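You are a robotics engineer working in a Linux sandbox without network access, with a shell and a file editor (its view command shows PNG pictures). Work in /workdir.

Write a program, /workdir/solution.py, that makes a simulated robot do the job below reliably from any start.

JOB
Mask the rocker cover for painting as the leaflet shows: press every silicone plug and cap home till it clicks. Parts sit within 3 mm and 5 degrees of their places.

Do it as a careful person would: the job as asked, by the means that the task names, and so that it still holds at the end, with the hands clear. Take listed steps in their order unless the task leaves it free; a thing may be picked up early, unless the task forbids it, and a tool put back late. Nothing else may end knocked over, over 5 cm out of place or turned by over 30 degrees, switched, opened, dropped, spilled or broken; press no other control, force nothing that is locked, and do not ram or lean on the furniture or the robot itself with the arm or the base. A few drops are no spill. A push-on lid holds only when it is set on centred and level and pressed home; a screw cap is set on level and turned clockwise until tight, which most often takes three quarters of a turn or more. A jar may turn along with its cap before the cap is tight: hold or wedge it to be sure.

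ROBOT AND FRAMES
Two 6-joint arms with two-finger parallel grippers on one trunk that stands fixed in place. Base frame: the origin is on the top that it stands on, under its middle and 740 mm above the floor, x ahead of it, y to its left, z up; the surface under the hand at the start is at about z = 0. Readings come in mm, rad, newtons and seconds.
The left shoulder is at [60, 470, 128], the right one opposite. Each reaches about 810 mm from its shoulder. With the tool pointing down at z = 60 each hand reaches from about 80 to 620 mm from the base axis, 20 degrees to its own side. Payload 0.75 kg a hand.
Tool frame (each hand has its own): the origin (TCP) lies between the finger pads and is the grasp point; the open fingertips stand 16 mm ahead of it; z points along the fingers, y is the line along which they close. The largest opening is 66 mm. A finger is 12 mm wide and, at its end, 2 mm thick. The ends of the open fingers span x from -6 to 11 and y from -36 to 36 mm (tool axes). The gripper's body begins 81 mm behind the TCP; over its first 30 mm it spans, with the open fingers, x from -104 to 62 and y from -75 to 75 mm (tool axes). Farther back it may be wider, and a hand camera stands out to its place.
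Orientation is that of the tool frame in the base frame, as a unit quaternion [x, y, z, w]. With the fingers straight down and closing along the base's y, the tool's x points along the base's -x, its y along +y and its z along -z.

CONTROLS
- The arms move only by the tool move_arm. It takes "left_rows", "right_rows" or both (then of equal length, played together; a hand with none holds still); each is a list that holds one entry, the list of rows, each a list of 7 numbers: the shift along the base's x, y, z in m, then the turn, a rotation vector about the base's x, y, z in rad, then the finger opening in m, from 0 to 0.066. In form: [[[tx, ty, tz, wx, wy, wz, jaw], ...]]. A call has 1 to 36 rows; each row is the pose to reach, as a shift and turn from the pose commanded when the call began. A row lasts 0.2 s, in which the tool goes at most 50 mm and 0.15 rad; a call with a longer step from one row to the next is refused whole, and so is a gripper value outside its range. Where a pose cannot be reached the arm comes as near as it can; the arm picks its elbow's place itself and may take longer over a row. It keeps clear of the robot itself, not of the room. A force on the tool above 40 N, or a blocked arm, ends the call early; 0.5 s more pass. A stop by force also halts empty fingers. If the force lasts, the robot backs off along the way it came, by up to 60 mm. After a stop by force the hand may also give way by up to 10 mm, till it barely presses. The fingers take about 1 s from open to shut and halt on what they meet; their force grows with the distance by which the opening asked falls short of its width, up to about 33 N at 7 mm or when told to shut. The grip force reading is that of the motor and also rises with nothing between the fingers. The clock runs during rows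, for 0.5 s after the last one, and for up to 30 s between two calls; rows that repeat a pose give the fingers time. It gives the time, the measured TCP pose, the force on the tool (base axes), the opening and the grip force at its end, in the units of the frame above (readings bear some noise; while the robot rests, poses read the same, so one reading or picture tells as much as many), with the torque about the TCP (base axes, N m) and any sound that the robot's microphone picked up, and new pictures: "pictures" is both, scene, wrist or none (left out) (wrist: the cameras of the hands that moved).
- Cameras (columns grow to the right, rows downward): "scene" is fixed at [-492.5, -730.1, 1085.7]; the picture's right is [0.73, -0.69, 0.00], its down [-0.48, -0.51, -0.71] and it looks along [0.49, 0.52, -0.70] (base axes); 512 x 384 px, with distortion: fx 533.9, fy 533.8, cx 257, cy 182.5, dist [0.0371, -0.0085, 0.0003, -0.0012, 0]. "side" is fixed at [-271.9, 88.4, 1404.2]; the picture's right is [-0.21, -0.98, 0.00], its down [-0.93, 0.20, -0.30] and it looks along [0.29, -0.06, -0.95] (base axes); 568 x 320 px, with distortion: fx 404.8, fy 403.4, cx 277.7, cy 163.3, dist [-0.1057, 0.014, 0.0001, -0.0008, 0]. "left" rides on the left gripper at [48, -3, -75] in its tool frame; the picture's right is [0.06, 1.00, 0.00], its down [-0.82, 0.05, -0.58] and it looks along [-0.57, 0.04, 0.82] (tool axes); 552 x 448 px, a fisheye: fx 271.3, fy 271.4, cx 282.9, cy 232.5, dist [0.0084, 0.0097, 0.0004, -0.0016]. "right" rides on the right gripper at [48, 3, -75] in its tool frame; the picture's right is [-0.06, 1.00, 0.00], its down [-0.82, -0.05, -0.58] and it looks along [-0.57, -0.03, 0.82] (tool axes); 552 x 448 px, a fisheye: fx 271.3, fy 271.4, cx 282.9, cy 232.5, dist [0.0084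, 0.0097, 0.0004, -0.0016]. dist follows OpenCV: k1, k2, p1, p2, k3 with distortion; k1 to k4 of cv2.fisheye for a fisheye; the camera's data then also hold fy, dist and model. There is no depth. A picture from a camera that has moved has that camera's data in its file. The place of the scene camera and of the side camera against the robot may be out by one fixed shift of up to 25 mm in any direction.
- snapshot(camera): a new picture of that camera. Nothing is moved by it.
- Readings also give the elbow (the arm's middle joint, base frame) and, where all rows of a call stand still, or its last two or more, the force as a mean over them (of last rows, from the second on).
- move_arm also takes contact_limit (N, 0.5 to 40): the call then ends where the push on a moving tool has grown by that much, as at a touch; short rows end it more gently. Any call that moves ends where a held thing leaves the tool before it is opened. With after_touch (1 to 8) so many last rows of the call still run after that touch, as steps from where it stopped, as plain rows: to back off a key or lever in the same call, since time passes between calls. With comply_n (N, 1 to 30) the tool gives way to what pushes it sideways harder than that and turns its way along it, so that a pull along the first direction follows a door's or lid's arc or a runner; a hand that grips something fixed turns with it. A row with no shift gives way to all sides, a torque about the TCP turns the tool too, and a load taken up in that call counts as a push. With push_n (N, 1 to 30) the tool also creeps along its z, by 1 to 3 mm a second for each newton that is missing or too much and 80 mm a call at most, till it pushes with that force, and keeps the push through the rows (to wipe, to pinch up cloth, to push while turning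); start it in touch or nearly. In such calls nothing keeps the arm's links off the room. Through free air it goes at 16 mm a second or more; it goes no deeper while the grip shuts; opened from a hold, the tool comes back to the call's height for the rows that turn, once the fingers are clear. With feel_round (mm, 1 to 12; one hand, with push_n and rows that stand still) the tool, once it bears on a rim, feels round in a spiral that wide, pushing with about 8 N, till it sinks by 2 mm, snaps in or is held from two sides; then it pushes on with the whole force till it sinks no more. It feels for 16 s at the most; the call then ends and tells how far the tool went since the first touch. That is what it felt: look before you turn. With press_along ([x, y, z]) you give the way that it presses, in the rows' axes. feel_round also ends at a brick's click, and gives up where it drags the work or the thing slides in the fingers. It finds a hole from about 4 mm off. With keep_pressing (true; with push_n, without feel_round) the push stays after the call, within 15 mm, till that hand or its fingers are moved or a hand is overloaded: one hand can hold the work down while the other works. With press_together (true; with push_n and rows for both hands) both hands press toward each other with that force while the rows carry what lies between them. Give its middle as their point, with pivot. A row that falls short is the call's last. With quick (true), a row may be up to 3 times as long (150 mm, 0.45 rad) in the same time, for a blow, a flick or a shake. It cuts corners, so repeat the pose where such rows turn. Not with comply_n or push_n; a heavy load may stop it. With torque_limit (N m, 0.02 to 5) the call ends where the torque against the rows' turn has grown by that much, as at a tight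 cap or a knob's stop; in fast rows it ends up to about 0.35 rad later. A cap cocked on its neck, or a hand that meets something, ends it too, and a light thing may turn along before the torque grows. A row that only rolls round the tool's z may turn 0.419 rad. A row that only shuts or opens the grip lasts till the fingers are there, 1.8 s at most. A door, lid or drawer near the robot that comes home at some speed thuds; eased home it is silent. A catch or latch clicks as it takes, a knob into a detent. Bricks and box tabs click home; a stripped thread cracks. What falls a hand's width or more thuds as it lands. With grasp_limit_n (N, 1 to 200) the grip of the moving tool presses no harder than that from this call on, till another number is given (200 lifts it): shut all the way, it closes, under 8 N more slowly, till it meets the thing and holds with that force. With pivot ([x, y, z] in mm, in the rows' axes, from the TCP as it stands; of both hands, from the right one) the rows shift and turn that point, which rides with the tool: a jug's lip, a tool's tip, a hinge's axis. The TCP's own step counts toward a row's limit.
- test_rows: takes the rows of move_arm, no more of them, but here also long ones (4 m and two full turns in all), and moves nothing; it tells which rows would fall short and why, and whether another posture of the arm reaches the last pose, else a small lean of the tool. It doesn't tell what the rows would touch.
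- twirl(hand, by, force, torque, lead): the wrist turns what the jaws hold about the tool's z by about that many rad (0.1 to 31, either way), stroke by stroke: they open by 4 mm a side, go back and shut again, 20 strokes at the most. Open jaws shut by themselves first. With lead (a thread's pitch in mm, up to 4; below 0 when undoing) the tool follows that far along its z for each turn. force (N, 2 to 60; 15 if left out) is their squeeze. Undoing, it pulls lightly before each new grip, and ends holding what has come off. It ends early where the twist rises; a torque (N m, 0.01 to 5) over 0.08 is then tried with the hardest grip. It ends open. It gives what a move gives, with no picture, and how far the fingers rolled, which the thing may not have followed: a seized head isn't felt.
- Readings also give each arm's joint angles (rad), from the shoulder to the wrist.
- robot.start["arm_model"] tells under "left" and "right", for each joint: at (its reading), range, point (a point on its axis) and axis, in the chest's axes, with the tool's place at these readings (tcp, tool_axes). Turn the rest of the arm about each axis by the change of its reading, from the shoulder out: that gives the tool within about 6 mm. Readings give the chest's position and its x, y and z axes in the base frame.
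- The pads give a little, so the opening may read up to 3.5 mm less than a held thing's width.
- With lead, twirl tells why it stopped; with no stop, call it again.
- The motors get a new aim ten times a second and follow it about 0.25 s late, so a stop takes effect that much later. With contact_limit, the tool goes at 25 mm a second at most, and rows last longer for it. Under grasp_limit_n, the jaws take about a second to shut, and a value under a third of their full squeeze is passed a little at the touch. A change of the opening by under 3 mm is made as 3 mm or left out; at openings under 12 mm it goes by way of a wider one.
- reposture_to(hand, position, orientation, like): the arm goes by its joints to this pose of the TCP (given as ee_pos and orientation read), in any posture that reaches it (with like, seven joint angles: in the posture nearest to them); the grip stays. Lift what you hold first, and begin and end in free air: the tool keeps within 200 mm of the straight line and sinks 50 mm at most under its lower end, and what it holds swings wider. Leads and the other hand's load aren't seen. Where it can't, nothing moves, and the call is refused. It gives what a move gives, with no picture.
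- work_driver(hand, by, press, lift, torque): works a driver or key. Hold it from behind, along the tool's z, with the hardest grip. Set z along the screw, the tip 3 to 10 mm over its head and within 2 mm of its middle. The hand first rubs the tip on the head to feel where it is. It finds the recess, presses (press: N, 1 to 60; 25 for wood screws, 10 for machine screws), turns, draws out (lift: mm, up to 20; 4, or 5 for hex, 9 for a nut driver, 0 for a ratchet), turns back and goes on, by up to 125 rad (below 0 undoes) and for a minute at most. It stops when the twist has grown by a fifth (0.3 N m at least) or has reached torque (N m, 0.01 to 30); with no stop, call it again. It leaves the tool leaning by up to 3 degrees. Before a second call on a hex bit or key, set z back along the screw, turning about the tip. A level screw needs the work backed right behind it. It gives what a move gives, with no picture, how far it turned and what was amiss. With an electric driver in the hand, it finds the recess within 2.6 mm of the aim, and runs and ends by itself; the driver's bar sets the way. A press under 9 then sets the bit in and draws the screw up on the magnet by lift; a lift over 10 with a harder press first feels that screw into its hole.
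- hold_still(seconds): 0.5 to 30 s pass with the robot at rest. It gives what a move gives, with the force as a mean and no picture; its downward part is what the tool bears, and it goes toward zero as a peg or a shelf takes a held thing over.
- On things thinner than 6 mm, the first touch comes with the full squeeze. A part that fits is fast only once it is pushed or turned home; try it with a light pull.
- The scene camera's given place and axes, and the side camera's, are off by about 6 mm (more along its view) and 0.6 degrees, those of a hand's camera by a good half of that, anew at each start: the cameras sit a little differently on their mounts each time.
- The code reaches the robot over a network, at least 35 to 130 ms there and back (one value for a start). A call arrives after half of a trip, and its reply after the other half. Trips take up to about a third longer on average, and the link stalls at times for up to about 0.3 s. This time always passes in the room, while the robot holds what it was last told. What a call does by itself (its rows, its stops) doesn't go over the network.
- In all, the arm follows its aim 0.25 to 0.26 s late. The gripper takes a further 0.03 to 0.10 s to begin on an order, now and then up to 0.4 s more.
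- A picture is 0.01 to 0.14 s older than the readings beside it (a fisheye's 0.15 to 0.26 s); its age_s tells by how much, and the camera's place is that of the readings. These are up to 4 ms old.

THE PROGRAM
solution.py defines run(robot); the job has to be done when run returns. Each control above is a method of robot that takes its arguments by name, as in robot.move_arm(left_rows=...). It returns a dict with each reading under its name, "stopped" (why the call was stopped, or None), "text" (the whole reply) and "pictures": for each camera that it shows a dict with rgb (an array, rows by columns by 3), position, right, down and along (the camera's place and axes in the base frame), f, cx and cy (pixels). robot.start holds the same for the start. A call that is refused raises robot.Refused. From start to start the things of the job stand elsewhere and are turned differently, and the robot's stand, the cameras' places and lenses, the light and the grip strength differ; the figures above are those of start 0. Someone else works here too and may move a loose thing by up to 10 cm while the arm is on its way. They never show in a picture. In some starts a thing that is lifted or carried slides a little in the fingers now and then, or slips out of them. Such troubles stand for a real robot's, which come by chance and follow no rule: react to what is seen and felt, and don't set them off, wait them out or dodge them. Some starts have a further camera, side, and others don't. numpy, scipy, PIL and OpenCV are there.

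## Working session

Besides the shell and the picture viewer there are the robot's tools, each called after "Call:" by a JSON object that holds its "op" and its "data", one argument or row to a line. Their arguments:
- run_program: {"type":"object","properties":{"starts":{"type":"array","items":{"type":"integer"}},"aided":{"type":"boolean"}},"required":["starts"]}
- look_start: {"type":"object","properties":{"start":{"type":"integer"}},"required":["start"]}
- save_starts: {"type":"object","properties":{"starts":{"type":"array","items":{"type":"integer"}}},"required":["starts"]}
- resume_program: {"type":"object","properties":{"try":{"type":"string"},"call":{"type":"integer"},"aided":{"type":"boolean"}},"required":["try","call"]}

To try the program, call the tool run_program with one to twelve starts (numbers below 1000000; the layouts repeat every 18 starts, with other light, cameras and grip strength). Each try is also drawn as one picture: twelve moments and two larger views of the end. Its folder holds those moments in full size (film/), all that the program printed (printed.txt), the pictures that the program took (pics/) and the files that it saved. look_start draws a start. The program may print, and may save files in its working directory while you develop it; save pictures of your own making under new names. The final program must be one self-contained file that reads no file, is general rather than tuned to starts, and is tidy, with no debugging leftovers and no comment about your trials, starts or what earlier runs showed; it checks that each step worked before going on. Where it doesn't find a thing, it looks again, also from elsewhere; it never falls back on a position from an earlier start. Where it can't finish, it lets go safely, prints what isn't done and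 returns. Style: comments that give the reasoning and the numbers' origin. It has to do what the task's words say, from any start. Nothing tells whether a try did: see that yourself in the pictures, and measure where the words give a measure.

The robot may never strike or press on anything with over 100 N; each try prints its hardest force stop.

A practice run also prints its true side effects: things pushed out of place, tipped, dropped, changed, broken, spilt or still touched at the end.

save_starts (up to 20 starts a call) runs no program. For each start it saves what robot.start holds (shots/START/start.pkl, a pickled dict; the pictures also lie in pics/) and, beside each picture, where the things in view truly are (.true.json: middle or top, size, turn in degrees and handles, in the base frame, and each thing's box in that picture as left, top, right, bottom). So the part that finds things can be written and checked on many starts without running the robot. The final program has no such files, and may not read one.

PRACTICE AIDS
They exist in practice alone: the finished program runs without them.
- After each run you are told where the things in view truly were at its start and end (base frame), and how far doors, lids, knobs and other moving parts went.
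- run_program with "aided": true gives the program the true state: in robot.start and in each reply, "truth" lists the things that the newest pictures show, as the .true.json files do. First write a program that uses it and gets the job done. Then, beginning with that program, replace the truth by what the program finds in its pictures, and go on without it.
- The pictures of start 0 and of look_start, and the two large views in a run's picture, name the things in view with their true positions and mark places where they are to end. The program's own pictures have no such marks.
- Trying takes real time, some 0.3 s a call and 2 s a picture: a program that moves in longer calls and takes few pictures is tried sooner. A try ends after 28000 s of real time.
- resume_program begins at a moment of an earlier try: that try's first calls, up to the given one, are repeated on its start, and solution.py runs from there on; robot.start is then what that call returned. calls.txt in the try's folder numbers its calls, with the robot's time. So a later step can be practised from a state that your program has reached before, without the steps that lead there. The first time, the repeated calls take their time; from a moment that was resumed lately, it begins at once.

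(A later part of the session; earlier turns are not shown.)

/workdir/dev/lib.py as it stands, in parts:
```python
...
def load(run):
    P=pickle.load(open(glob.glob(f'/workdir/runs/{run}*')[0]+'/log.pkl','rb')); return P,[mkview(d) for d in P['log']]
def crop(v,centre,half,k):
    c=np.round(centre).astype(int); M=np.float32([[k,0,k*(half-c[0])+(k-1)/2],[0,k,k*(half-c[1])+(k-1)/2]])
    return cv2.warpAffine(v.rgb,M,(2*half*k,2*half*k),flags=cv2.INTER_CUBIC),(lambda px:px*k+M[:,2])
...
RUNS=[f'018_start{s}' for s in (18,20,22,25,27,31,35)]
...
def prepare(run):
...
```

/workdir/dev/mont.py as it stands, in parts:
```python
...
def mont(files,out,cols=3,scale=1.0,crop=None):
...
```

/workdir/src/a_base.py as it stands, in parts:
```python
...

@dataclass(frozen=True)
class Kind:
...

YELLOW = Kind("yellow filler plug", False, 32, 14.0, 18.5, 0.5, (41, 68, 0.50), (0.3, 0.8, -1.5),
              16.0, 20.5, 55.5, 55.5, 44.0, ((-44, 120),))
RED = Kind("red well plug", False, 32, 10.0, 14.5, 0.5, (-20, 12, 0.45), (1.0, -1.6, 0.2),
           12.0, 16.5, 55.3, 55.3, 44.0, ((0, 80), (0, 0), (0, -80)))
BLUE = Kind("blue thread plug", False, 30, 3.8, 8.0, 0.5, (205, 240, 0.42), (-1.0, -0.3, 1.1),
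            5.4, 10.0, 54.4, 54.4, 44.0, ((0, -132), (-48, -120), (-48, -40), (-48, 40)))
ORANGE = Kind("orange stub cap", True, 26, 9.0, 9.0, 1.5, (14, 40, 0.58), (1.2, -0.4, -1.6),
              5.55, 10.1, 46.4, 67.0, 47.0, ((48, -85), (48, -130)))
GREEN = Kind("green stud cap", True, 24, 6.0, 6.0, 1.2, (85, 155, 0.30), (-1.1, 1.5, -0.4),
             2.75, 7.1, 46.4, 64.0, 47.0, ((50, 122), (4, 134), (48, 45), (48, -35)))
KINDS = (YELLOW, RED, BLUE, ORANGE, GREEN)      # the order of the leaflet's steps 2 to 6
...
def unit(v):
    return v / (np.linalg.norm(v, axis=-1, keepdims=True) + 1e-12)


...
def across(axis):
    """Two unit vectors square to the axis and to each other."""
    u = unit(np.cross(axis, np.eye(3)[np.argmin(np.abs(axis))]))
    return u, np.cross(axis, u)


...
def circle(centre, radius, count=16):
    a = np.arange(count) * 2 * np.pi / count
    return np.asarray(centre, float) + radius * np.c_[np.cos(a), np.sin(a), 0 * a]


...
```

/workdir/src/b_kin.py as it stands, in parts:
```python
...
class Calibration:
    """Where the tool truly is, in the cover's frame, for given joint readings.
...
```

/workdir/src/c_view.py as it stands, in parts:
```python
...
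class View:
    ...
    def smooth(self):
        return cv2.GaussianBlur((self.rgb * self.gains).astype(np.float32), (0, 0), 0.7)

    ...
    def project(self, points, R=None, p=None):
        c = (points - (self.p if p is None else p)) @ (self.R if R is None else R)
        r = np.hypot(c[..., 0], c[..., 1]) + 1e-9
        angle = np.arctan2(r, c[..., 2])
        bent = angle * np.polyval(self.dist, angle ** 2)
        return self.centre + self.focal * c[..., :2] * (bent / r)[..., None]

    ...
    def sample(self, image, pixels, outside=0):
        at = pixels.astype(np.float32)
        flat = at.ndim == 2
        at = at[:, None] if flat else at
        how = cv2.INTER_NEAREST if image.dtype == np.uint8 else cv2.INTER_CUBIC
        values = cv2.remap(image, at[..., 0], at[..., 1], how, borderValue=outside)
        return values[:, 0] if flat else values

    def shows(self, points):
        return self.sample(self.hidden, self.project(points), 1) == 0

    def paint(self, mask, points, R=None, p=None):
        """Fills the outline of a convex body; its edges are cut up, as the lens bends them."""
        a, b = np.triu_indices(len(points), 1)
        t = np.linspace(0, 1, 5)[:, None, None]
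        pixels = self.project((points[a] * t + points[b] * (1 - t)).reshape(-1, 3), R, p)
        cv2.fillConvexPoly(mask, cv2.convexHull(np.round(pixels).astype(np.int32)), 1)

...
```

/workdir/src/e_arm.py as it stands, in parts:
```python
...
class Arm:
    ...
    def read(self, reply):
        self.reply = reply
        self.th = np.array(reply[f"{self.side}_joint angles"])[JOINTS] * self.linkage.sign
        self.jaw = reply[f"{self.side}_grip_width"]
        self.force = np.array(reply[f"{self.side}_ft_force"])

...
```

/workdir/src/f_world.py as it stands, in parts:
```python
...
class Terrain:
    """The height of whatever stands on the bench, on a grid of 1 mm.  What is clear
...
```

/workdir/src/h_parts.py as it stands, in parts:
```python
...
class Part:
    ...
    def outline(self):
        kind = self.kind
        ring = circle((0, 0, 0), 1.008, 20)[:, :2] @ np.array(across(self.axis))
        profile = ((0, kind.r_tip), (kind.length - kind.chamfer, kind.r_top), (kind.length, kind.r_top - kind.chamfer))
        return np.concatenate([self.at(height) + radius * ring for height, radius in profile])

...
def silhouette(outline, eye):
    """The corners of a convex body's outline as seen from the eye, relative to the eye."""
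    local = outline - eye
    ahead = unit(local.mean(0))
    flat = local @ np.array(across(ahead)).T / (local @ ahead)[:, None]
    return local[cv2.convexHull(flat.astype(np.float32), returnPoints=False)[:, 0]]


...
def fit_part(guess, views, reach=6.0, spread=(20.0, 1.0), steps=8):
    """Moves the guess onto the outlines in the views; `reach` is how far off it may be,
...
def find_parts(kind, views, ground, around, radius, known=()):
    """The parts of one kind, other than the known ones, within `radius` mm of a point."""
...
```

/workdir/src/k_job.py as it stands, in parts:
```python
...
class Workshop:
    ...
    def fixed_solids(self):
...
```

```bash
cd /workdir; cat src/h_parts.py src/i_look.py src/k_job.py
```

```text
# ---------------------------------------------------------------------------
# The plugs and caps: found by colour, and measured by their outlines
# ---------------------------------------------------------------------------
@dataclass(eq=False)
class Part:
    kind: Kind
    centre: np.ndarray
    axis: np.ndarray               # from the tip to the top; UP once it is seated
    support: float = 0.0           # the share of its outline that the pictures bore out
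    failures: int = 0

    def at(self, height):
        """The point on its axis this far from the tip."""
        return self.centre + (height - self.kind.length / 2) * self.axis

    def outline(self):
        kind = self.kind
        ring = circle((0, 0, 0), 1.008, 20)[:, :2] @ np.array(across(self.axis))
        profile = ((0, kind.r_tip), (kind.length - kind.chamfer, kind.r_top), (kind.length, kind.r_top - kind.chamfer))
        return np.concatenate([self.at(height) + radius * ring for height, radius in profile])

    def distance(self, points):
        """Roughly how far points lie outside it."""
        along = (points - self.centre) @ self.axis
        aside = np.linalg.norm(points - self.centre - along[..., None] * self.axis, axis=-1)
        radius = np.interp(along / self.kind.length, (-0.5, 0.5), (self.kind.r_tip, self.kind.r_top))
        return np.maximum(np.abs(along) - self.kind.length / 2, aside - radius)

    def moved(self, R, p):
        return Part(self.kind, R @ self.centre + p, R @ self.axis, self.support, self.failures)


def silhouette(outline, eye):
    """The corners of a convex body's outline as seen from the eye, relative to the eye."""
    local = outline - eye
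    ahead = unit(local.mean(0))
    flat = local @ np.array(across(ahead)).T / (local @ ahead)[:, None]
    return local[cv2.convexHull(flat.astype(np.float32), returnPoints=False)[:, 0]]


def outline_errors(part, outline, eye, rays, outward):
    """How far (mm) each ray passes outside the part, the direction in which it does,
    the point of the part that it grazes, and whether the two outlines run alike there."""
    a = silhouette(outline, eye)
    b = np.roll(a, -1, 0)
    normals = unit(np.cross(a, b))
    normals *= -np.sign(normals @ (part.centre - eye))[:, None]
    side = (rays @ normals.T).argmax(1)
    a, b, normals = a[side], b[side], normals[side]
    off_a, off_b = (v - rays * (v * rays).sum(1)[:, None] for v in (a, b))
    t = (off_a * (off_a - off_b)).sum(1) / (((off_a - off_b) ** 2).sum(1) + 1e-9)
    grazed = a + np.clip(t, 0, 1)[:, None] * (b - a)
    errors = (rays * normals).sum(1) * np.linalg.norm(grazed, axis=1)
    return errors, normals, grazed + eye, (outward * normals).sum(1) > 0.75


def fit_part(guess, views, reach=6.0, spread=(20.0, 1.0), steps=8):
    """Moves the guess onto the outlines in the views; `reach` is how far off it may be,
    and `spread` (mm, rad) how firmly it is held to.  Each view may be off by its slack.
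    Errors inward count least, as whatever hides a part makes its outline smaller."""
    part = Part(guess.kind, guess.centre.copy(), guess.axis.copy(), 0.0, guess.failures)
    size = np.hypot(part.kind.length / 2, part.kind.r_top) + 1.5 * reach
    data = []
    for view in views:
        rays, outward = view.contour(part.kind)
        near = rays @ unit(part.centre - view.p) > np.cos(size / np.linalg.norm(part.centre - view.p))
        data.append((rays[near], outward[near], np.linalg.norm(part.centre - view.p) / view.focal[0]))
    x = np.zeros(6 + 3 * len(views))
    prior = 1 / np.repeat([*spread, *[view.slack for view in views]], 3) ** 2
    matched = np.zeros(len(views))
    for scale in np.geomspace(reach, 0.4, steps):
        normal, pull, outline = np.diag(prior), prior * x, part.outline()
        for k, (view, (rays, outward, pixel)) in enumerate(zip(views, data)):
            if len(rays) > 5:
                own = 6 + 3 * k + np.arange(3)
                errors, normals, grazed, alike = outline_errors(part, outline, view.p + x[own], rays, outward)
                width = max(scale, 0.6 * pixel) * np.where(errors < 0, 0.7, 1.0)
                weight = alike / (1 + (errors / width) ** 2) ** 2 / (pixel + 0.5 * scale) ** 2
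                jac = np.c_[-normals, np.cross(normals, grazed - part.centre), normals]
                columns = np.r_[np.arange(6), own]
                normal[np.ix_(columns, columns)] += jac.T @ (jac * weight[:, None])
                pull[columns] += jac.T @ (weight * errors)
                matched[k] = (alike * np.exp(-(errors / (0.9 * pixel + 0.2)) ** 2)).sum() * 1.1 * pixel
        normal[3:6, 3:6] += 1e4 * np.outer(part.axis, part.axis)       # its roll is of no account
        step = -np.linalg.solve(normal, pull)
        x += step
        part.centre, part.axis = part.centre + step[:3], turn(step[3:6]) @ part.axis
    part.covariance = np.linalg.inv(normal)[:6, :6]
    lengths = np.array([visible_outline(part, view) for view in views])
    part.supports = np.minimum(1, matched / (lengths + 8))
    part.support = np.minimum(matched, lengths).sum() / (lengths.sum() + 8)
    return part


def visible_outline(part, view):
    """The length in mm of the part's outline that no finger hides."""
    a = silhouette(part.outline(), view.p)
    b = np.roll(a, -1, 0)
    points = (a + np.array([0.15, 0.5, 0.85])[:, None, None] * (b - a)).reshape(-1, 3)
    shown = view.shows(points + view.p).reshape(3, -1).mean(0)
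    return (shown * np.linalg.norm(np.cross(unit(a), b), axis=1)).sum()


def open_end(cap, views):
    """Evidence that a cap's axis points the right way: its open end has a dark middle."""
    evidence = 0.0
    ring = circle((0, 0, 0), 1.0, 12)[:, :2] @ np.array(across(cap.axis))
    for view, (height, sign) in itertools.product(views, ((0, -1), (cap.kind.length, 1))):
        end = cap.at(height)
        facing = sign * cap.axis @ unit(view.p - end)
        pixels_across = cap.kind.r_fit * facing * view.focal[0] / np.linalg.norm(view.p - end)
        points = np.r_[end + 0.45 * cap.kind.r_fit * ring, end + 0.5 * (cap.kind.r_fit + cap.kind.r_top) * ring]
        if facing > 0.25 and pixels_across > 1.2 and view.shows(points).all():
            pixels = view.project(points)
            if (view.sample(view.colours, pixels[12:]) == KINDS.index(cap.kind) + 1).mean() > 0.7:
                middle, rim = view.sample(view.smooth, pixels).sum(1).reshape(2, -1)
                darkness = 1 - middle.mean() / np.median(rim)
                LOG_END(cap, sign, facing, pixels_across, darkness)
                evidence -= sign * np.clip((darkness - 0.08) / 0.08, -1, 1) * min(1, pixels_across / 3)
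    return evidence


def coloured_cells(kind, views, ground, around, radius):
    """Cells of 3 mm, at resting height above the ground, that show this kind's colour
    in some view; and for each view, whether it speaks for or against each cell.
    It says nothing of a cell behind a finger, another part or the ground."""
    label = KINDS.index(kind) + 1
    cells = [np.array([around + 5 * UP]) / 3]
    for view in views:
        rows, cols = np.nonzero(view.colours[::2, ::2] == label)
        rays = view.rays(2.0 * np.c_[cols, rows])
        rays = rays[rays[:, 2] < -0.2]
        points = view.p + rays * ((np.arange(3, 85, 3.0)[:, None] - view.p[2]) / rays[:, 2])[..., None]
        above = points[..., 2] - ground.height(points)
        near = np.linalg.norm((points - around)[..., :2], axis=-1) < radius
        cells.append(np.round(points[near & (above > 0) & (above < 38)] / 3))
    cells = 3 * np.unique(np.concatenate(cells), axis=0)[:30000]
    colours = np.array([view.sample(view.colours, view.project(cells)) for view in views])
    clear = np.array([view.shows(cells) & in_sight(ground, view.p, cells) for view in views])
    return cells, colours == label, (colours == 0) & clear


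def find_parts(kind, views, ground, around, radius, known=()):
    """The parts of one kind, other than the known ones, within `radius` mm of a point."""
    every, votes, against = coloured_cells(kind, views, ground, around, radius)
    axes = np.r_[circle((0, 0, 0), 1.0, 8), [UP, -UP]]

    def explain(part):
        for view, vote in zip(views, votes):
            mask = np.zeros_like(view.hidden)
            view.paint(mask, silhouette(part.outline(), view.p)[::2] + view.p)
            vote &= view.sample(cv2.dilate(mask, np.ones((7, 7), np.uint8)), view.project(every)) == 0

    parts = []
    for part in known:
        if part.kind is kind:
            explain(part)
    for _ in range(2 * len(kind.places) + 4):
        cells = every[(votes.sum(0) >= 2) & (votes.sum(0) >= 2.3 * against.sum(0))]
        if len(cells) < 12:
            break
        tree = cKDTree(cells)
        densest = cells[tree.query_ball_point(cells, kind.length / 2, return_length=True).argmax()]
        lump = cells[tree.query_ball_point(densest, 0.75 * kind.length)]
        middle = lump.mean(0)
        showing = sorted((v for v in views if v.shows(middle[None])[0]), key=lambda v: np.linalg.norm(v.p - middle))[:6]
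        # A lump may be two parts that touch, so its sides are tried as well as its middle.
        spreads, directions = np.linalg.eigh(np.cov(lump.T) if len(lump) > 3 else np.eye(3))
        seeds = [middle] + [middle + s * np.sqrt(spreads[k]) * directions[:, k] for k in (2, 1) for s in (-1, 1)]
        best = Part(kind, middle, UP)
        for seed in seeds if len(showing) >= 2 else ():
            fits = [fit_part(Part(kind, seed, axis), showing[:4], 8.0) for axis in axes]
            fit = max(fits, key=lambda f: f.support)
            fits = [fit_part(Part(kind, fit.centre, s * fit.axis), showing, 3.0) for s in (1, -1)]
            best = max(fits + [best], key=lambda f: f.support)
            if best.support > 0.68:
                break
        apart = all(part.distance(best.centre) > 0.5 * kind.r_tip for part in [*known, *parts])
        LOG_FIND(best, len(lump), apart)
        if best.support > 0.42 and apart and best.outline()[:, 2].min() > -5:
            parts.append(best)
            explain(best)
        votes[:, np.linalg.norm(every - densest, axis=1) < 0.3 * kind.length] = False
    return parts
# ---------------------------------------------------------------------------
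# Choosing where to look from
# ---------------------------------------------------------------------------
def in_sight(terrain, eyes, targets):
    """For each eye and target, whether the line between them clears what stands about."""
    rays = unit(eyes[..., None, :] - targets)
    points = targets[:, None] + rays[..., None, :] * np.array([8, 15, 25, 40, 60, 85, 120.0])[:, None]
    return terrain.gap(points, 0) > 0


def viewpoints(arm, terrain, targets, nearest, farthest, random):
    """Clear postures in which the hand's camera faces the targets.  Returns them,
    the camera's places, and which targets each has in the part of the picture that
    the open fingers leave free: a band before their tips, and the gap between them."""
    n = 3000
    R = hand_axes(random.uniform(-np.pi, np.pi, n), random.uniform(-0.7, 1.1, n))
    ray = unit(np.c_[-np.tan(random.uniform(0.05, 0.6, n)), random.uniform(-0.25, 0.25, n), np.ones(n)])
    eyes = targets[random.integers(len(targets), size=n)] - apply(R, ray) * random.uniform(nearest, farthest, (n, 1))
    th = arm.calibration.angles(R, eyes - R @ arm.calibration.mount[1])
    good = np.flatnonzero(strain(arm, th) < 0.6)
    good = good[terrain.travel_gap(arm, th[good]) > 0]
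    local = unit(targets - eyes[good, None]) @ R[good]
    bearing, aside = np.arctan2(-local[..., 0], local[..., 2]), np.abs(local[..., 1])
    return th[good], eyes[good], (bearing > -0.1) & np.where(bearing < 0.38, aside < 0.62, (bearing < 0.9) & (aside < 0.24))


def sight_information(eyes, targets, shown):
    """What a picture tells about each target's place: much across the line of sight
    and nothing along it, falling with the square of the distance (1 at 200 mm)."""
    rays = eyes[..., None, :] - targets
    weight = shown * 200.0 ** 2 / (rays ** 2).sum(-1)
    rays = unit(rays)
    return weight[..., None, None] * (np.eye(3) - rays[..., :, None] * rays[..., None, :])


def steep_enough(eyes, targets):
    """From under 35 degrees, parts hide one another; the worth of a view rises up to 55."""
    return np.clip((unit(eyes[..., None, :] - targets)[..., 2] - 0.55) / 0.27, 0, 1)
# ---------------------------------------------------------------------------
# The job
# ---------------------------------------------------------------------------
class Trouble(Exception):
    """A step did not go as planned; the caller may try another way."""


class Workshop:
    """The robot together with what it knows of the bench.  The world frame is the
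    one that the cover had when it was first seen."""

    def __init__(self, robot):
        self.robot = robot
        self.arms = [Arm(robot, side) for side in ("left", "right")]
        self.random = np.random.default_rng(1)
        self.cover, self.boards, self.leaflet = make_cover(), make_boards(), make_leaflet()
        self.corner = None
        self.loose = []            # parts that lie about
        self.filled = {}           # the part on each place that has one
        self.views = []

    def other(self, arm):
        return self.arms[arm is self.arms[0]]

    # -- the map ------------------------------------------------------------
    def fixed_solids(self):
        solids = self.cover.solids() + self.corner.solids()
        for board in self.boards:
            solids += board.solids() if board.found else []
        if self.leaflet.found:
            solids += self.leaflet.solids()
        else:                      # it may stand anywhere behind the cover
            solids += [step + [FLANGE[0], 0, 0] for step in leaflet_steps(0, 340)]
        shoulders = [arm.calibration.shoulder() * [1, 1, 0] for arm in self.arms]
        for foot in shoulders:     # plate, waist and shoulder
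            solids += [circle(foot + z * UP, r) for r, z in ((103, 22), (76, 80), (60, 175))]
        mast = np.mean([foot - arm.linkage.shoulder * [1, 1, 0] for foot, arm in zip(shoulders, self.arms)], 0)
        return solids + [circle(mast + 90 * UP, 50), circle(mast + [-10, 0, 900], 32)]

    def terrain(self, arm, without=()):
        """The map for one arm's moves."""
        solids = self.fixed_solids() + arm_solids(self.other(arm), self.other(arm).th)
        if not all(board.found for board in self.boards):      # a part upright on a board is 44 mm high
            solids.append(corners((-300, -500, 0), (300, 500, 46)))
        parts = [part for part in self.loose + list(self.filled.values()) if part not in without]
        return Terrain(solids + [part.outline() for part in parts])

    # -- moving and looking -------------------------------------------------
    def travel(self, arm, goal, terrain=None, **options):
        path = route(arm, terrain or self.terrain(arm), arm.th, goal)
        if path is None:
            raise Trouble(f"no clear way for the {arm.side} arm")
        arm.move(path, **options)

    def home(self, arm):
        """High, before its own shoulder: there the arm is clear of everything."""
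        return hand_axes(0.0, 0.0), np.array([280, 0.9 * arm.linkage.shoulder[1], 280])

    def park(self, arm):
        goal = arm.linkage.angles(*self.home(arm))
        if np.abs(goal - arm.th).max() > 0.1:
            self.travel(arm, goal, hold=0)

    def view(self, arm):
        """The arm's picture from where it now rests."""
        picture = arm.reply["pictures"].get(arm.side) or self.robot.snapshot(camera=arm.side)["pictures"][arm.side]
        view = View(picture, arm.th, arm.jaw)
        view.arm = arm
        view.hide_fingers(arm.calibration.mount)
        view.R, view.p = arm.calibration.camera(arm.th)
        LOG_VIEW(view)
        return view

    def look(self, arm, candidates, merit, terrain):
        """Goes to the best of these postures that can be reached, and takes a picture."""
        merit = merit - 0.05 * np.abs(candidates - arm.th).max(1) - 0.1 * strain(arm, candidates)
        for k in np.argsort(-merit)[:6]:
            path = route(arm, terrain, arm.th, candidates[k])
            if path is not None:
                arm.move(path, pictures="wrist")
                return self.view(arm)
        raise Trouble(f"the {arm.side} camera cannot get a view")

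    # -- getting started ----------------------------------------------------
    def raise_arms(self):
        start = self.robot.start
        for arm in self.arms[::-1]:
            picture = start["pictures"][arm.side]
            R, p = arm.linkage.pose(arm.th)
            stated = Rotation.from_matrix(np.stack([picture[k] for k in ("right", "down", "along")], 1)).as_matrix()
            views = [View(picture, arm.th, arm.jaw)]
            R_home, p_home = self.home(arm)
            t = np.linspace(0, 1, 8)[1:, None]
            arm.move(arm.linkage.angles(turn(t * turn_between(R_home, R)) @ R, p + t * (p_home - p)), pictures="wrist")
            views.append(View(arm.reply["pictures"][arm.side], arm.th, arm.jaw))
            arm.calibration.mount = fit_mount(views, R.T @ stated, R.T @ (picture["position"] - p))
            self.views.append(self.view(arm))

    def find_cover(self):
        """Looks down from high up, short of where the leaflet could be, till the cover shows."""
        arm = self.arms[0]
        for x, y, heading in ((245, 100, -0.7), (230, 60, -0.3), (265, 130, -1.2), (250, 20, 0.0),
                              (250, 200, -1.0), (260, 120, 0.0), (220, 150, -1.6), (270, 60, -0.9)):
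            arm.move([arm.linkage.angles(hand_axes(heading, 0.0), np.array([x, y, 210.0]))], pictures="wrist")
            view = self.view(arm)
            covariance = track_cover(view, self.filled) if search_cover(view) else None
            if covariance is not None:
                arm.calibration.add(view.th, view.R, view.p, covariance)
                self.other(arm).calibration.stand_with(arm.calibration)
                self.views.append(view)
                # Till it has been seen, the side wall is taken to touch the left arm's foot.
                self.corner = make_corner((400, arm.calibration.shoulder()[1] + 110))
                arm.wall_y = self.corner.p[1]
                return
        raise Trouble("the rocker cover is not to be seen")

    def learn_from(self, view):
        calibration = view.arm.calibration
        if len(calibration.sightings) < 3:
            search_cover(view)
        covariance = track_cover(view, self.filled)
        if covariance is not None:
            calibration.add(view.th, view.R, view.p, covariance)
        self.views.append(view)

    def calibrate(self, arm):
        """Looks at the cover in postures as unlike one another as can be."""
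        terrain = self.terrain(arm)
        marks = np.array([(*xy, kind.z_mouth + 1) for kind, xy in PLACES])
        tried = [arm.th]
        while len(arm.calibration.sightings) < 6:
            if len(tried) > 14:
                raise Trouble(f"the {arm.side} camera does not make out the cover")
            th, eyes, shown = viewpoints(arm, terrain, marks, 170, 240, self.random)
            steep = unit(eyes - marks.mean(0))[:, 2]
            unlike = np.linalg.norm((th[:, None] - tried) * [1, 1.5, 1.5, 1, 1, 0.5], axis=-1).min(1)
            # The first views, with the arm's errors still unknown, must show all bores from above.
            boldness = 0.1 if len(arm.calibration.sightings) < 2 else 0.7
            merit = 1.5 * np.minimum(shown.mean(1), 0.9 - 0.4 * boldness) + np.minimum(steep, 1 - 0.3 * boldness)
            self.learn_from(self.look(arm, th, merit + boldness * np.minimum(unlike, 1), terrain))
            tried.append(arm.th)

    def survey(self, arm, targets, count, nearest=190, farthest=270, known=()):
        """Takes pictures, each from where it adds most to what is known of the targets."""
        terrain = self.terrain(arm)
        screens = Terrain(self.fixed_solids())

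        def worth(eyes, shown):
            return sight_information(eyes, targets, shown * in_sight(screens, eyes, targets) * steep_enough(eyes, targets))

        views = list(known)
        for _ in range(count):
            so_far = 0.03 * np.eye(3) + sum(worth(view.p, view.shows(targets)) for view in views)
            th, eyes, shown = viewpoints(arm, terrain, targets, nearest, farthest, self.random)
            views.append(self.look(arm, th, np.linalg.slogdet(so_far + worth(eyes, shown))[1].mean(1), terrain))
        return views[len(known):]

    def start(self):
        self.raise_arms()
        self.find_cover()
        for arm, side in zip(self.arms, (1, -1)):
            self.calibrate(arm)
            cells = np.array([(x, side * y, 15.0) for x in range(-130, 171, 30) for y in range(180, 441, 30)])
            for view in self.survey(arm, cells, 7):
                self.learn_from(view)
            self.park(arm)
        for view in self.views:
            view.R, view.p = view.arm.calibration.camera(view.th)
```

```bash
cd /workdir; cat dev/mk.sh dev/xl.py dev/e14.py dev/lib.py dev/w10.py dev/w9.py
```

```text
#!/bin/bash
cd /workdir; cat src/[a-y]_*.py dev/xl.py dev/$1.py > solution.py
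import pickle,time,os,traceback
np.set_printoptions(precision=2,suppress=True,linewidth=190)
LOG=[]; D=np.pi/180
def LOG_VIEW(v): v.truth=v.arm.reply.get('truth'); v.t=v.arm.reply['t']; v.index=len(LOG); LOG.append(v)
def xdump(robot,W):
    keep=lambda v:{k:x for k,x in v.__dict__.items() if k not in('arm','smooth','warmth','colours','contours')}|{'side':v.arm.side}
    pickle.dump(dict(start=robot.start,log=[keep(v) for v in LOG],cal={A.side:A.calibration.__dict__|{'linkage':None} for A in W.arms}),open('log.pkl','wb'))
def run(robot):
    W=Workshop(robot); t0=time.time()
    try: W.start()
    except Exception: traceback.print_exc(); print(W.arms[0].reply['text'][-300:],W.arms[1].reply['text'][-300:])
    finally: xdump(robot,W)
    print([getattr(v,'cover_fit',None) for v in LOG],time.time()-t0)
import glob,pickle,sys
for _f in sorted(glob.glob('/workdir/src/[a-y]_*.py')): exec(compile(open(_f).read(),_f,'exec'))
np.set_printoptions(precision=2,suppress=True,linewidth=170)
from mont import mont
D=np.pi/180
def mkview(d):
    v=View.__new__(View); v.__dict__.update(d); return v
def load(run):
    P=pickle.load(open(glob.glob(f'/workdir/runs/{run}*')[0]+'/log.pkl','rb')); return P,[mkview(d) for d in P['log']]
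def crop(v,centre,half,k):
    c=np.round(centre).astype(int); M=np.float32([[k,0,k*(half-c[0])+(k-1)/2],[0,k,k*(half-c[1])+(k-1)/2]])
    return cv2.warpAffine(v.rgb,M,(2*half*k,2*half*k),flags=cv2.INTER_CUBIC),(lambda px:px*k+M[:,2])
def dots(im,px,col=(255,0,255),r=1):
    for p in np.reshape(px,(-1,2)):
        if np.abs(p).max()<1e4: cv2.circle(im,tuple(np.round(p*16).astype(int)),int(r*16),col,-1,cv2.LINE_AA,4)
def boxpts(lo,hi,n=12):
    c=np.array(list(itertools.product(*zip(lo,hi))),float); out=[]
    for a,b in itertools.combinations(range(8),2):
        if (c[a]!=c[b]).sum()==1: out.append(np.linspace(c[a],c[b],n))
    return np.concatenate(out)
import time,types
def LOG_VIEW(v): pass
def offline(run):
    P,V=load(run); W=Workshop(types.SimpleNamespace(start=P['start']))
    for A in W.arms:
        lk=A.linkage; A.calibration.__dict__.update(P['cal'][A.side]); A.calibration.linkage=lk; A.th=lk.angles(*W.home(A))
    for v in V: v.arm=W.arms[v.side=='right']
    W.views=V; W.corner=make_corner((400,W.arms[0].calibration.shoulder()[1]+110))
    T={}
    for v in V:
        for t in v.truth or []: T.setdefault((t['name'],tuple(t['centre'])),t)
    C=np.array([t['centre'] for t in T.values() if t['name']=='rocker cover'][0])*[1,1,0]
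    for t in T.values(): t['c']=np.array(t['centre'])-C
    return W,V,list(T.values())
RUNS=[f'018_start{s}' for s in (18,20,22,25,27,31,35)]
def LOG_END(*a): pass
def LOG_FIND(*a): pass
def prepare(run):
    W,V,T=offline(run)
    for A,v0 in zip(W.arms,(V[1],V[0])):
        v0.gains=1.0; v0.contours={}
        px=v0.rgb[20:150][v0.hidden[20:150]==0].astype(float); m=np.median(px/px.sum(1,keepdims=True),0); A.gains=np.array([1,.89,.72])/2.61/m
    for v in V: v.gains=v.arm.gains; v.slack=1.2; v.contours={}
    for thing,span,swing in ((W.boards[0],(40,40),0.3),(W.boards[1],(40,40),0.3),(W.leaflet,(70,150),0.3)):
        vs=sorted(V,key=lambda v:-v.shows(placed(thing.edges[:,:3],thing.R,thing.p)).sum()/np.linalg.norm(v.p-thing.p)**0.5)[:8]; thing.locate(vs,span,swing)
    W.corner.locate([V[1]],(90,120),0)
    return W,V,T
from lib import *
import dataclasses,lib
from scipy.optimize import minimize
DATA={k:[] for k in KINDS}
for run in RUNS:
    W,V,T=prepare(run); G=Terrain(W.fixed_solids()); t0=time.time(); n=[]
    for k in KINDS:
        side=-1 if k.cap else 1
        vs=[v for v in V if (v.side=='left')==(side>0)][-7:]
        parts=find_parts(k,vs,G,np.array([0,side*290,0]),330); n.append(len(parts))
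        for p in parts:
            t=min([t for t in T if t['name']==k.name],key=lambda t:np.linalg.norm(t['c']-p.centre)); DATA[k].append((p,t,vs))
    print(run,n,'%.1f'%(time.time()-t0))
for k in KINDS:
    def cost(x,show=False):
        for n,v in zip(('r_tip','r_top','length','chamfer'),x): object.__setattr__(k,n,v)
        S=[];Z=[];A=[]
        for p,t,vs in DATA[k][:14]:
            f=fit_part(p,vs,2.0,steps=4); S.append(f.support); Z.append(f.centre[2]-t['c'][2]); A.append(np.arccos(f.axis[2])/D-t['tilt'])
        if show: print(k.name,x,'support %.3f z %.2f+-%.2f tilt %.1f'%(np.mean(S),np.mean(Z),np.std(Z),np.median(np.abs(A))))
        return -np.mean(S)+0.02*np.mean(Z)**2
    x=np.array([k.r_tip,k.r_top,k.length,k.chamfer]); cost(x,True)
    r=minimize(cost,x,method='Nelder-Mead',options=dict(maxfev=70,initial_simplex=np.r_[[x],x+np.diag([-.4,-.4,-.8,.6])])); cost(r.x,True)
from lib import *
ENDS=[]; FINDS=[]
import lib
lib.LOG_FIND=lambda b,n,a: FINDS.append((b.kind.name[:3],round(b.support,2),n,a))
for run in RUNS:
    W,V,T=prepare(run); G=Terrain(W.fixed_solids()); t0=time.time(); out=[]; FINDS.clear()
    for k in KINDS:
        side=-1 if k.cap else 1
        vs=[v for v in V if (v.side=='left')==(side>0)][-7:]
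        parts=find_parts(k,vs,G,np.array([0,side*290,0]),330)
        TT=[t for t in T if t['name']==k.name]
        for p in parts:
            t=min(TT,key=lambda t:np.linalg.norm(t['c']-p.centre)); ev=open_end(p,vs) if k.cap else 0
            ax=p.axis*(-1 if ev<0 else 1); hd=(np.arctan2(ax[1],ax[0])/D-t['yaw']+90+180)%360-180
            out.append(f"{k.name[:3]} {p.support:.2f} {np.round(p.centre-t['c'],1)} t{t['tilt']}:{np.arccos(ax[2])/D-t['tilt']:.0f} h{hd if 20<t['tilt']<160 else 0:.0f}"+(f" ev{ev:.1f}" if k.cap else ''))
        if len(parts)!=len(k.places): out.append(f'!!! {k.name} {len(parts)}')
    print(run,W.corner.found,W.corner.p[:2],'%.1fs'%(time.time()-t0),[f for f in FINDS if f[1]<=0.42 or not f[3]]); print('  '+' | '.join(out))
```

View /workdir/start0/pics/000_scene.png

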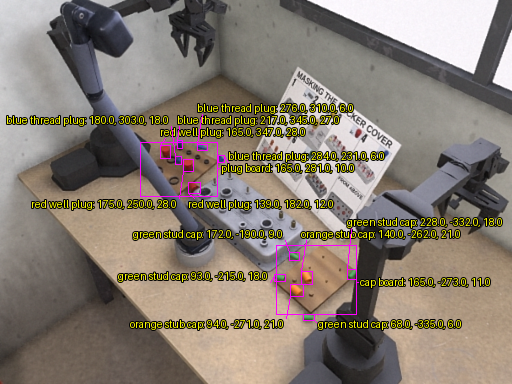

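```bash
cd /workdir; cat > dev/q1.py <<'E'
import pickle,glob,json,numpy as np
T=pickle.load(open('/workdir/dev/truth.pkl','rb'))
print(type(T)); 
k=list(T)[0] if isinstance(T,dict) else 0
print(k, str(T[k])[:1500])
E
python3 dev/q1.py; cat dev/mont.py; ls runs/018_start18 runs/018_start18/pics | head -20
```

```text
<class 'dict'>
0 [{'name': 'yellow filler plug', 'centre': [85.0, 337.0, 28.0], 'size': [37.0, 37.0, 32.0], 'yaw': 65.0, 'tilt': 0, 'foot_top_z': [12.0, 44.0], 'box': [296, -48, 329, -17]}, {'name': 'red well plug', 'centre': [139.0, 182.0, 12.0], 'size': [29.0, 29.0, 32.0], 'yaw': 165.0, 'tilt': 82, 'foot_top_z': [-8.0, 32.0], 'box': [174, -7, 207, 20]}, {'name': 'red well plug', 'centre': [165.0, 347.0, 28.0], 'size': [29.0, 29.0, 32.0], 'yaw': -156.0, 'tilt': 0, 'foot_top_z': [12.0, 44.0], 'box': [303, 12, 328, 35]}, {'name': 'red well plug', 'centre': [175.0, 250.0, 28.0], 'size': [29.0, 29.0, 32.0], 'yaw': -80.0, 'tilt': 0, 'foot_top_z': [12.0, 44.0], 'box': [223, 16, 249, 39]}, {'name': 'blue thread plug', 'centre': [217.0, 345.0, 27.0], 'size': [16.0, 16.0, 30.0], 'yaw': -80.0, 'tilt': 0, 'foot_top_z': [12.0, 42.0], 'box': [304, 56, 316, 68]}, {'name': 'blue thread plug', 'centre': [284.0, 231.0, 6.0], 'size': [16.0, 16.0, 30.0], 'yaw': -59.0, 'tilt': 82, 'foot_top_z': [-6.0, 17.0], 'box': [213, 95, 236, 111]}, {'name': 'blue thread plug', 'centre': [180.0, 303.0, 18.0], 'size': [16.0, 16.0, 30.0], 'yaw': -14.0, 'tilt': 82, 'foot_top_z': [6.0, 29.0], 'box': [267, 22, 287, 44]}, {'name': 'blue thread plug', 'centre': [276.0, 310.0, 6.0], 'size': [16.0, 16.0, 30.0], 'yaw': -158.0, 'tilt': 82, 'foot_top_z': [-6.0, 17.0], 'box': [269, 93, 291, 106]}, {'name': 'orange stub cap', 'centre': [140.0, -262.0, 21.0], 'size': [18.0, 18.0, 26.0], 'yaw': -1.0, 'tilt':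 90, 'foot_top_z': [12.0, 30.0]}
import sys
from PIL import Image, ImageDraw
def mont(files,out,cols=3,scale=1.0,crop=None):
    ims=[Image.open(f).convert('RGB') if isinstance(f,str) else Image.fromarray(f) for f in files]
    if crop: ims=[i.crop(crop) for i in ims]
    ims=[i.resize((int(i.width*scale),int(i.height*scale)),Image.BICUBIC) for i in ims]
    w=max(i.width for i in ims); h=max(i.height for i in ims)
    W=Image.new('RGB',(w*min(cols,len(ims)),h*((len(ims)+cols-1)//cols)))
    for k,i in enumerate(ims):
        W.paste(i,((k%cols)*w,(k//cols)*h))
        if isinstance(files[k],str): ImageDraw.Draw(W).text(((k%cols)*w+3,(k//cols)*h+3),files[k].split('/')[-1],fill=(255,0,255))
    W.save(out)
if __name__=='__main__':
    mont(sys.argv[4:],sys.argv[1],int(sys.argv[2]),float(sys.argv[3]))
runs/018_start18:
calls.txt
film
film.png
log.pkl
pics
printed.txt
solution.py

runs/018_start18/pics:
000_left.json
000_left.png
000_right.json
000_right.png
000_scene.json
000_scene.png
000_side.json
000_side.png
001_right.json
001_right.png
```

```bash
cd /workdir; sed -i 's/@dataclass(frozen=True)/@dataclass(frozen=True, eq=False)/' src/a_base.py; cd dev; time python3 w10.py 2>&1 | tail -30
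```

```text
018_start18 [1, 3, 3, 2, 4] 9.2
018_start20 [1, 3, 4, 2, 4] 4.0
018_start22 [1, 3, 4, 2, 4] 3.7
018_start25 [1, 3, 4, 2, 4] 3.8
018_start27 [1, 3, 4, 2, 4] 5.8
018_start31 [1, 3, 4, 2, 4] 5.6
018_start35 [1, 3, 4, 2, 4] 6.2
yellow filler plug [14.  18.5 32.   0.5] support 0.739 z -0.46+-0.46 tilt 2.0
yellow filler plug [13.52 18.48 31.45  0.89] support 0.781 z 0.51+-0.34 tilt 1.1
red well plug [10.  14.5 32.   0.5] support 0.772 z -1.17+-0.74 tilt 2.4
red well plug [ 9.36 14.38 31.49  0.82] support 0.832 z 0.40+-0.87 tilt 1.2
blue thread plug [ 3.8  8.  30.   0.5] support 0.644 z -1.16+-0.92 tilt 2.6
blue thread plug [ 3.39  7.57 29.25  1.31] support 0.794 z 0.48+-0.95 tilt 0.8
orange stub cap [ 9.   9.  26.   1.5] support 0.833 z 0.77+-0.96 tilt 0.9
orange stub cap [ 9.16  9.1  26.23  2.42] support 0.840 z 0.48+-0.99 tilt 0.7
green stud cap [ 6.   6.  24.   1.2] support 0.780 z -0.15+-1.00 tilt 1.3
green stud cap [ 5.85  5.94 23.04  1.85] support 0.872 z 0.71+-0.93 tilt 1.0
real	1m35.592s
user	1m34.905s
sys	0m1.122s
```

```bash
cd /workdir; cat > dev/w11.py <<'E'
from lib import *
import lib,re
from scipy.optimize import minimize
src=open('/workdir/src/h_parts.py').read()
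src=src.replace("profile = ((0, kind.r_tip), ","profile = ((0, kind.r_tip - CT[0]), (CT[0], kind.r_tip + CT[0]*(kind.r_top-kind.r_tip)/kind.length), ").replace("                width = max(scale","                errors = errors + CT[1]*pixel\n                width = max(scale")
lib.CT=CT=[0.01,0.0]
exec(src,lib.__dict__)
DATA={k:[] for k in KINDS}
for run in RUNS:
    W,V,T=prepare(run); G=Terrain(W.fixed_solids()); t0=time.time(); n=[]
    for k in KINDS:
        side=-1 if k.cap else 1
        vs=[v for v in V if (v.side=='left')==(side>0)][-7:]
        parts=lib.find_parts(k,vs,G,np.array([0,side*290,0]),330); n.append(len(parts))
        for p in parts:
            t=min([t for t in T if t['name']==k.name],key=lambda t:np.linalg.norm(t['c']-p.centre)); DATA[k].append((p,t,vs))
for k in KINDS:
    def cost(x,show=False):
        for n,v in zip(('r_tip','chamfer'),x): object.__setattr__(k,n,v)
        CT[0]=max(0.01,x[2]); CT[1]=x[3]
        S=[];Z=[];A=[]
        for p,t,vs in DATA[k][:14]:
            f=lib.fit_part(p,vs,2.0,steps=4); S.append(f.support); Z.append(f.centre[2]-t['c'][2]); A.append(np.arccos(f.axis[2])/D-t['tilt'])
        if show: print(k.name,x,'support %.3f z %.2f+-%.2f tilt %.1f'%(np.mean(S),np.mean(Z),np.std(Z),np.median(np.abs(A))))
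        return -np.mean(S)+0.01*np.mean(Z)**2
    x=np.array([k.r_tip,k.chamfer,0.8,0.2]); cost(x,True)
    r=minimize(cost,x,method='Nelder-Mead',options=dict(maxfev=70,initial_simplex=np.r_[[x],x+np.diag([-.3,.5,.5,.2])])); cost(r.x,True)
E
cd dev; time python3 w11.py 2>&1 | tail
```

```text
yellow filler plug [14.   0.5  0.8  0.2] support 0.767 z 0.23+-0.50 tilt 0.9
yellow filler plug [13.41  1.16  1.43  0.01] support 0.791 z 0.63+-0.33 tilt 0.7
red well plug [10.   0.5  0.8  0.2] support 0.806 z -0.24+-0.80 tilt 1.5
red well plug [9.32 0.79 2.12 0.11] support 0.837 z 0.31+-1.04 tilt 1.5
blue thread plug [3.8 0.5 0.8 0.2] support 0.719 z -0.77+-0.77 tilt 1.7
blue thread plug [3.47 1.57 1.22 0.33] support 0.779 z 0.53+-0.83 tilt 1.4
orange stub cap [9.  1.5 0.8 0.2] support 0.825 z 1.93+-0.94 tilt 0.7
orange stub cap [ 8.95  2.39  0.62 -0.24] support 0.851 z 0.57+-0.95 tilt 0.9
green stud cap [6.  1.2 0.8 0.2] support 0.844 z 0.50+-0.84 tilt 0.7
green stud cap [ 5.69  2.48  1.7  -0.09] support 0.886 z 0.69+-0.70 tilt 1.0
real	1m25.779s
user	1m25.180s
sys	0m1.023s
```

```bash
cd /workdir; python3 - <<'E'
import re
s=open('src/a_base.py').read()
s=s.replace('False, 32, 14.0, 18.5, 0.5,','False, 31.6, 13.6, 18.5, 0.9,').replace('False, 32, 10.0, 14.5, 0.5,','False, 31.6, 9.5, 14.4, 0.9,').replace('False, 30, 3.8, 8.0, 0.5,','False, 29.5, 3.5, 7.7, 1.2,').replace('True, 26, 9.0, 9.0, 1.5,','True, 26.0, 9.1, 9.1, 2.3,').replace('True, 24, 6.0, 6.0, 1.2,','True, 23.4, 5.9, 5.9, 1.8,')
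open('src/a_base.py','w').write(s)
E
cat > dev/w12.py <<'E'
from lib import *
ims=[]
for run in RUNS[:5]:
    W,V,T=prepare(run); G=Terrain(W.fixed_solids())
    print(run,[(A.calibration.x*Calibration.SPREAD)[7:11].round(4).tolist() for A in W.arms])
    vs=[v for v in V if v.side=='right'][-7:]
    for k in (ORANGE,GREEN):
        for p in find_parts(k,vs,G,np.array([0,-290,0]),330):
            for sg in (1,-1):
                f=[sg*p.axis@unit(v.p-p.centre)*v.shows(p.centre[None])[0] for v in vs]; v=vs[np.argmax(f)]
                im,_=crop(v,v.project(p.centre),24,2); cv2.putText(im,'%.2f'%max(f),(2,10),0,.35,(255,255,255)); ims.append(im)
mont(ims,'/workdir/v/a.png',12)
E
cd dev; python3 w12.py
```

```text
018_start18 [[-0.0007, 0.0025, 0.0046, -0.0025], [0.0002, -0.0, 0.0049, 0.0046]]
018_start20 [[0.0001, 0.0005, 0.0027, -0.0004], [0.0001, -0.0, 0.0049, 0.0077]]
018_start22 [[-0.0001, 0.0004, 0.0043, -0.003], [-0.0003, 0.0014, 0.0018, 0.0046]]
018_start25 [[-0.0002, 0.0002, 0.0004, 0.0039], [-0.0, 0.0006, 0.0015, 0.0057]]
018_start27 [[-0.0003, 0.0002, 0.004, 0.0022], [0.0001, 0.0016, 0.0083, -0.0028]]
```

View /workdir/v/a.png

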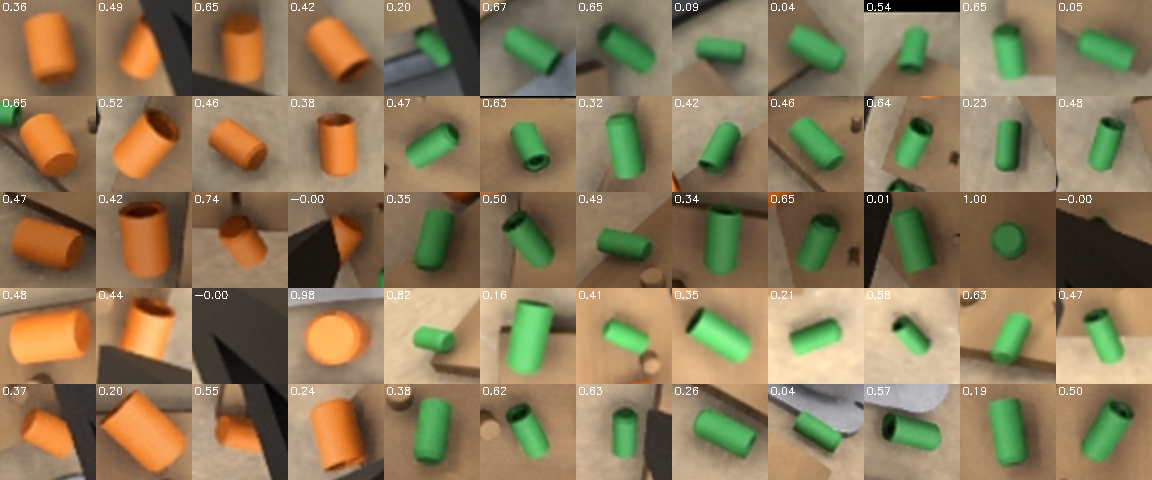

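```bash
cd /workdir; cat > dev/w13.py <<'E'
from lib import *
import matplotlib; matplotlib.use('Agg'); import matplotlib.pyplot as plt
R=[];S=[]
for run in RUNS:
    W,V,T=prepare(run); G=Terrain(W.fixed_solids())
    vs=[v for v in V if v.side=='right'][-7:]
    for k in (ORANGE,GREEN):
        for p in find_parts(k,vs,G,np.array([0,-290,0]),330):
            q=fit_part(Part(k,p.centre,-p.axis),vs,2.0); p2=fit_part(p,vs,2.0); S.append(round(p2.support-q.support,2))
            ring=circle((0,0,0),1.0,12)[:,:2]@np.array(across(p.axis))
            for v,(h,sg) in itertools.product(vs,((0,-1),(k.length,1))):
                end=p.at(h); f=sg*p.axis@unit(v.p-end); px=k.r_top*f*v.focal[0]/np.linalg.norm(v.p-end)
                if f<0.1 or not v.shows(p.outline()).all(): continue
                inner=end+np.concatenate([r*k.r_top*ring for r in (0.15,0.35,0.55)])
                ch=0 if k is ORANGE else 1
                m=np.zeros_like(v.hidden); v.paint(m,silhouette(p.outline(),v.p)[::2]+v.p); body=np.percentile(v.smooth[m>0][:,ch],60)
                val=v.sample(v.smooth,v.project(inner))[:,ch]
                R.append((ch,sg,f,px,np.percentile(val,25)/body))
R=np.array(R); print(S)
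fig,ax=plt.subplots(1,2,figsize=(11,4))
for ch in (0,1):
    for sg,c in ((1,'b'),(-1,'r')):
        m=(R[:,0]==ch)&(R[:,1]==sg); ax[ch].plot(R[m,3],R[m,4],c+'.')
plt.savefig('/workdir/v/a.png',dpi=80)
E
cd dev; python3 w13.py
```

```text
Traceback (most recent call last):
  File "/workdir/dev/w13.py", line 2, in <module>
    import matplotlib; matplotlib.use('Agg'); import matplotlib.pyplot as plt
    ^^^^^^^^^^^^^^^^^
ModuleNotFoundError: No module named 'matplotlib'
```

View /workdir/v/a.png

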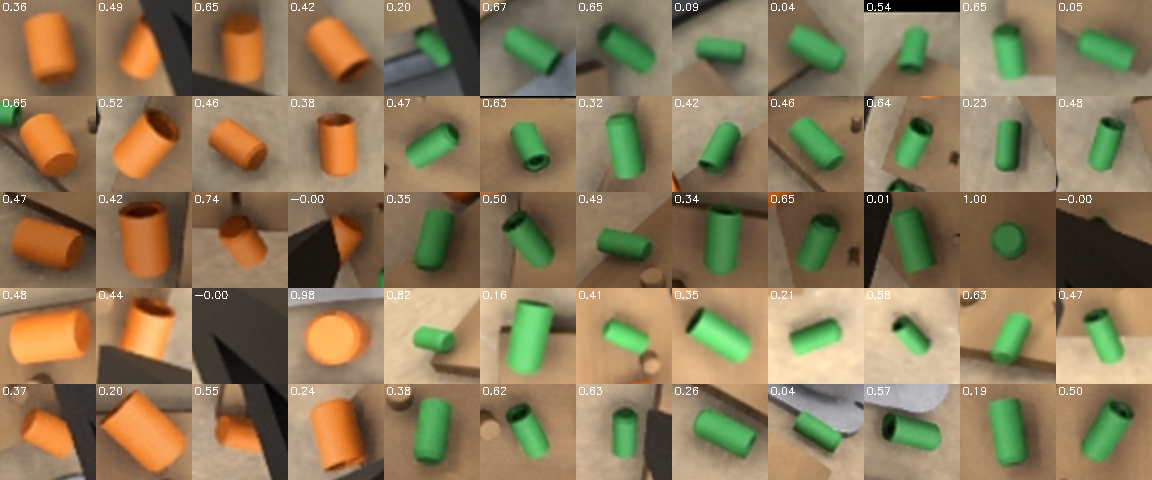

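```bash
cd /workdir/dev; sed -i '/matplotlib/d;/^fig/,$d' w13.py; cat >> w13.py <<'E'
for ch in (0,1):
    for lo,hi in ((1,2),(2,3),(3,4),(4,6),(6,30)):
        for sg in (1,-1):
            m=(R[:,0]==ch)&(R[:,1]==sg)&(R[:,3]>lo)&(R[:,3]<=hi); print(ch,lo,sg,np.sort((R[m,4]*100).astype(int)))
E
python3 w13.py
```

```text
[np.float64(0.04), np.float64(0.04), np.float64(0.0), np.float64(0.01), np.float64(-0.0), np.float64(0.01), np.float64(0.03), np.float64(0.03), np.float64(0.02), np.float64(0.03), np.float64(0.02), np.float64(-0.01), np.float64(0.03), np.float64(0.05), np.float64(-0.01), np.float64(0.01), np.float64(0.01), np.float64(0.0), np.float64(0.03), np.float64(0.0), np.float64(0.03), np.float64(0.01), np.float64(0.01), np.float64(0.02), np.float64(0.06), np.float64(0.04), np.float64(0.02), np.float64(0.01), np.float64(0.01), np.float64(0.01), np.float64(0.03), np.float64(0.02), np.float64(0.01), np.float64(0.0), np.float64(0.04), np.float64(0.04), np.float64(0.01), np.float64(0.03), np.float64(0.03), np.float64(0.01), np.float64(0.03), np.float64(0.01)]
0 1 1 [49 57 59 63 69 70 78]
0 1 -1 [43 45 46 56 59 71 88]
0 2 1 [46 51 52 54 54 61 62 63 79]
0 2 -1 [47 60]
0 3 1 [48 48 49 75]
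0 3 -1 [31 38 45]
0 4 1 [47 48 50 58 59 63 64 78]
0 4 -1 [ 28  29  32  40 119]
0 6 1 [48 55 59 68 73 78]
0 6 -1 [100 101 108 112]
1 1 1 [39 55 56 61 62 64 66 67 69 71 72 78 78 79 92]
1 1 -1 [36 37 39 41 46 48 51 52 54 57 57 59 61 77]
1 2 1 [36 40 44 50 51 52 57 59 61 62 65 67 69 74 90]
1 2 -1 [26 27 30 32 33 34 34 36 38 38 40 40 44 45 46 46 46 48 55 56 59]
1 3 1 [ 36  40  40  40  41  42  45  49  50  54  62  78 150]
1 3 -1 [14 21 22 23 29 30 36 40 43 92]
1 4 1 [ 36  45  48  68  84 124 175]
1 4 -1 [16 27 89]
1 6 1 [ 86 105 142]
1 6 -1 []
```

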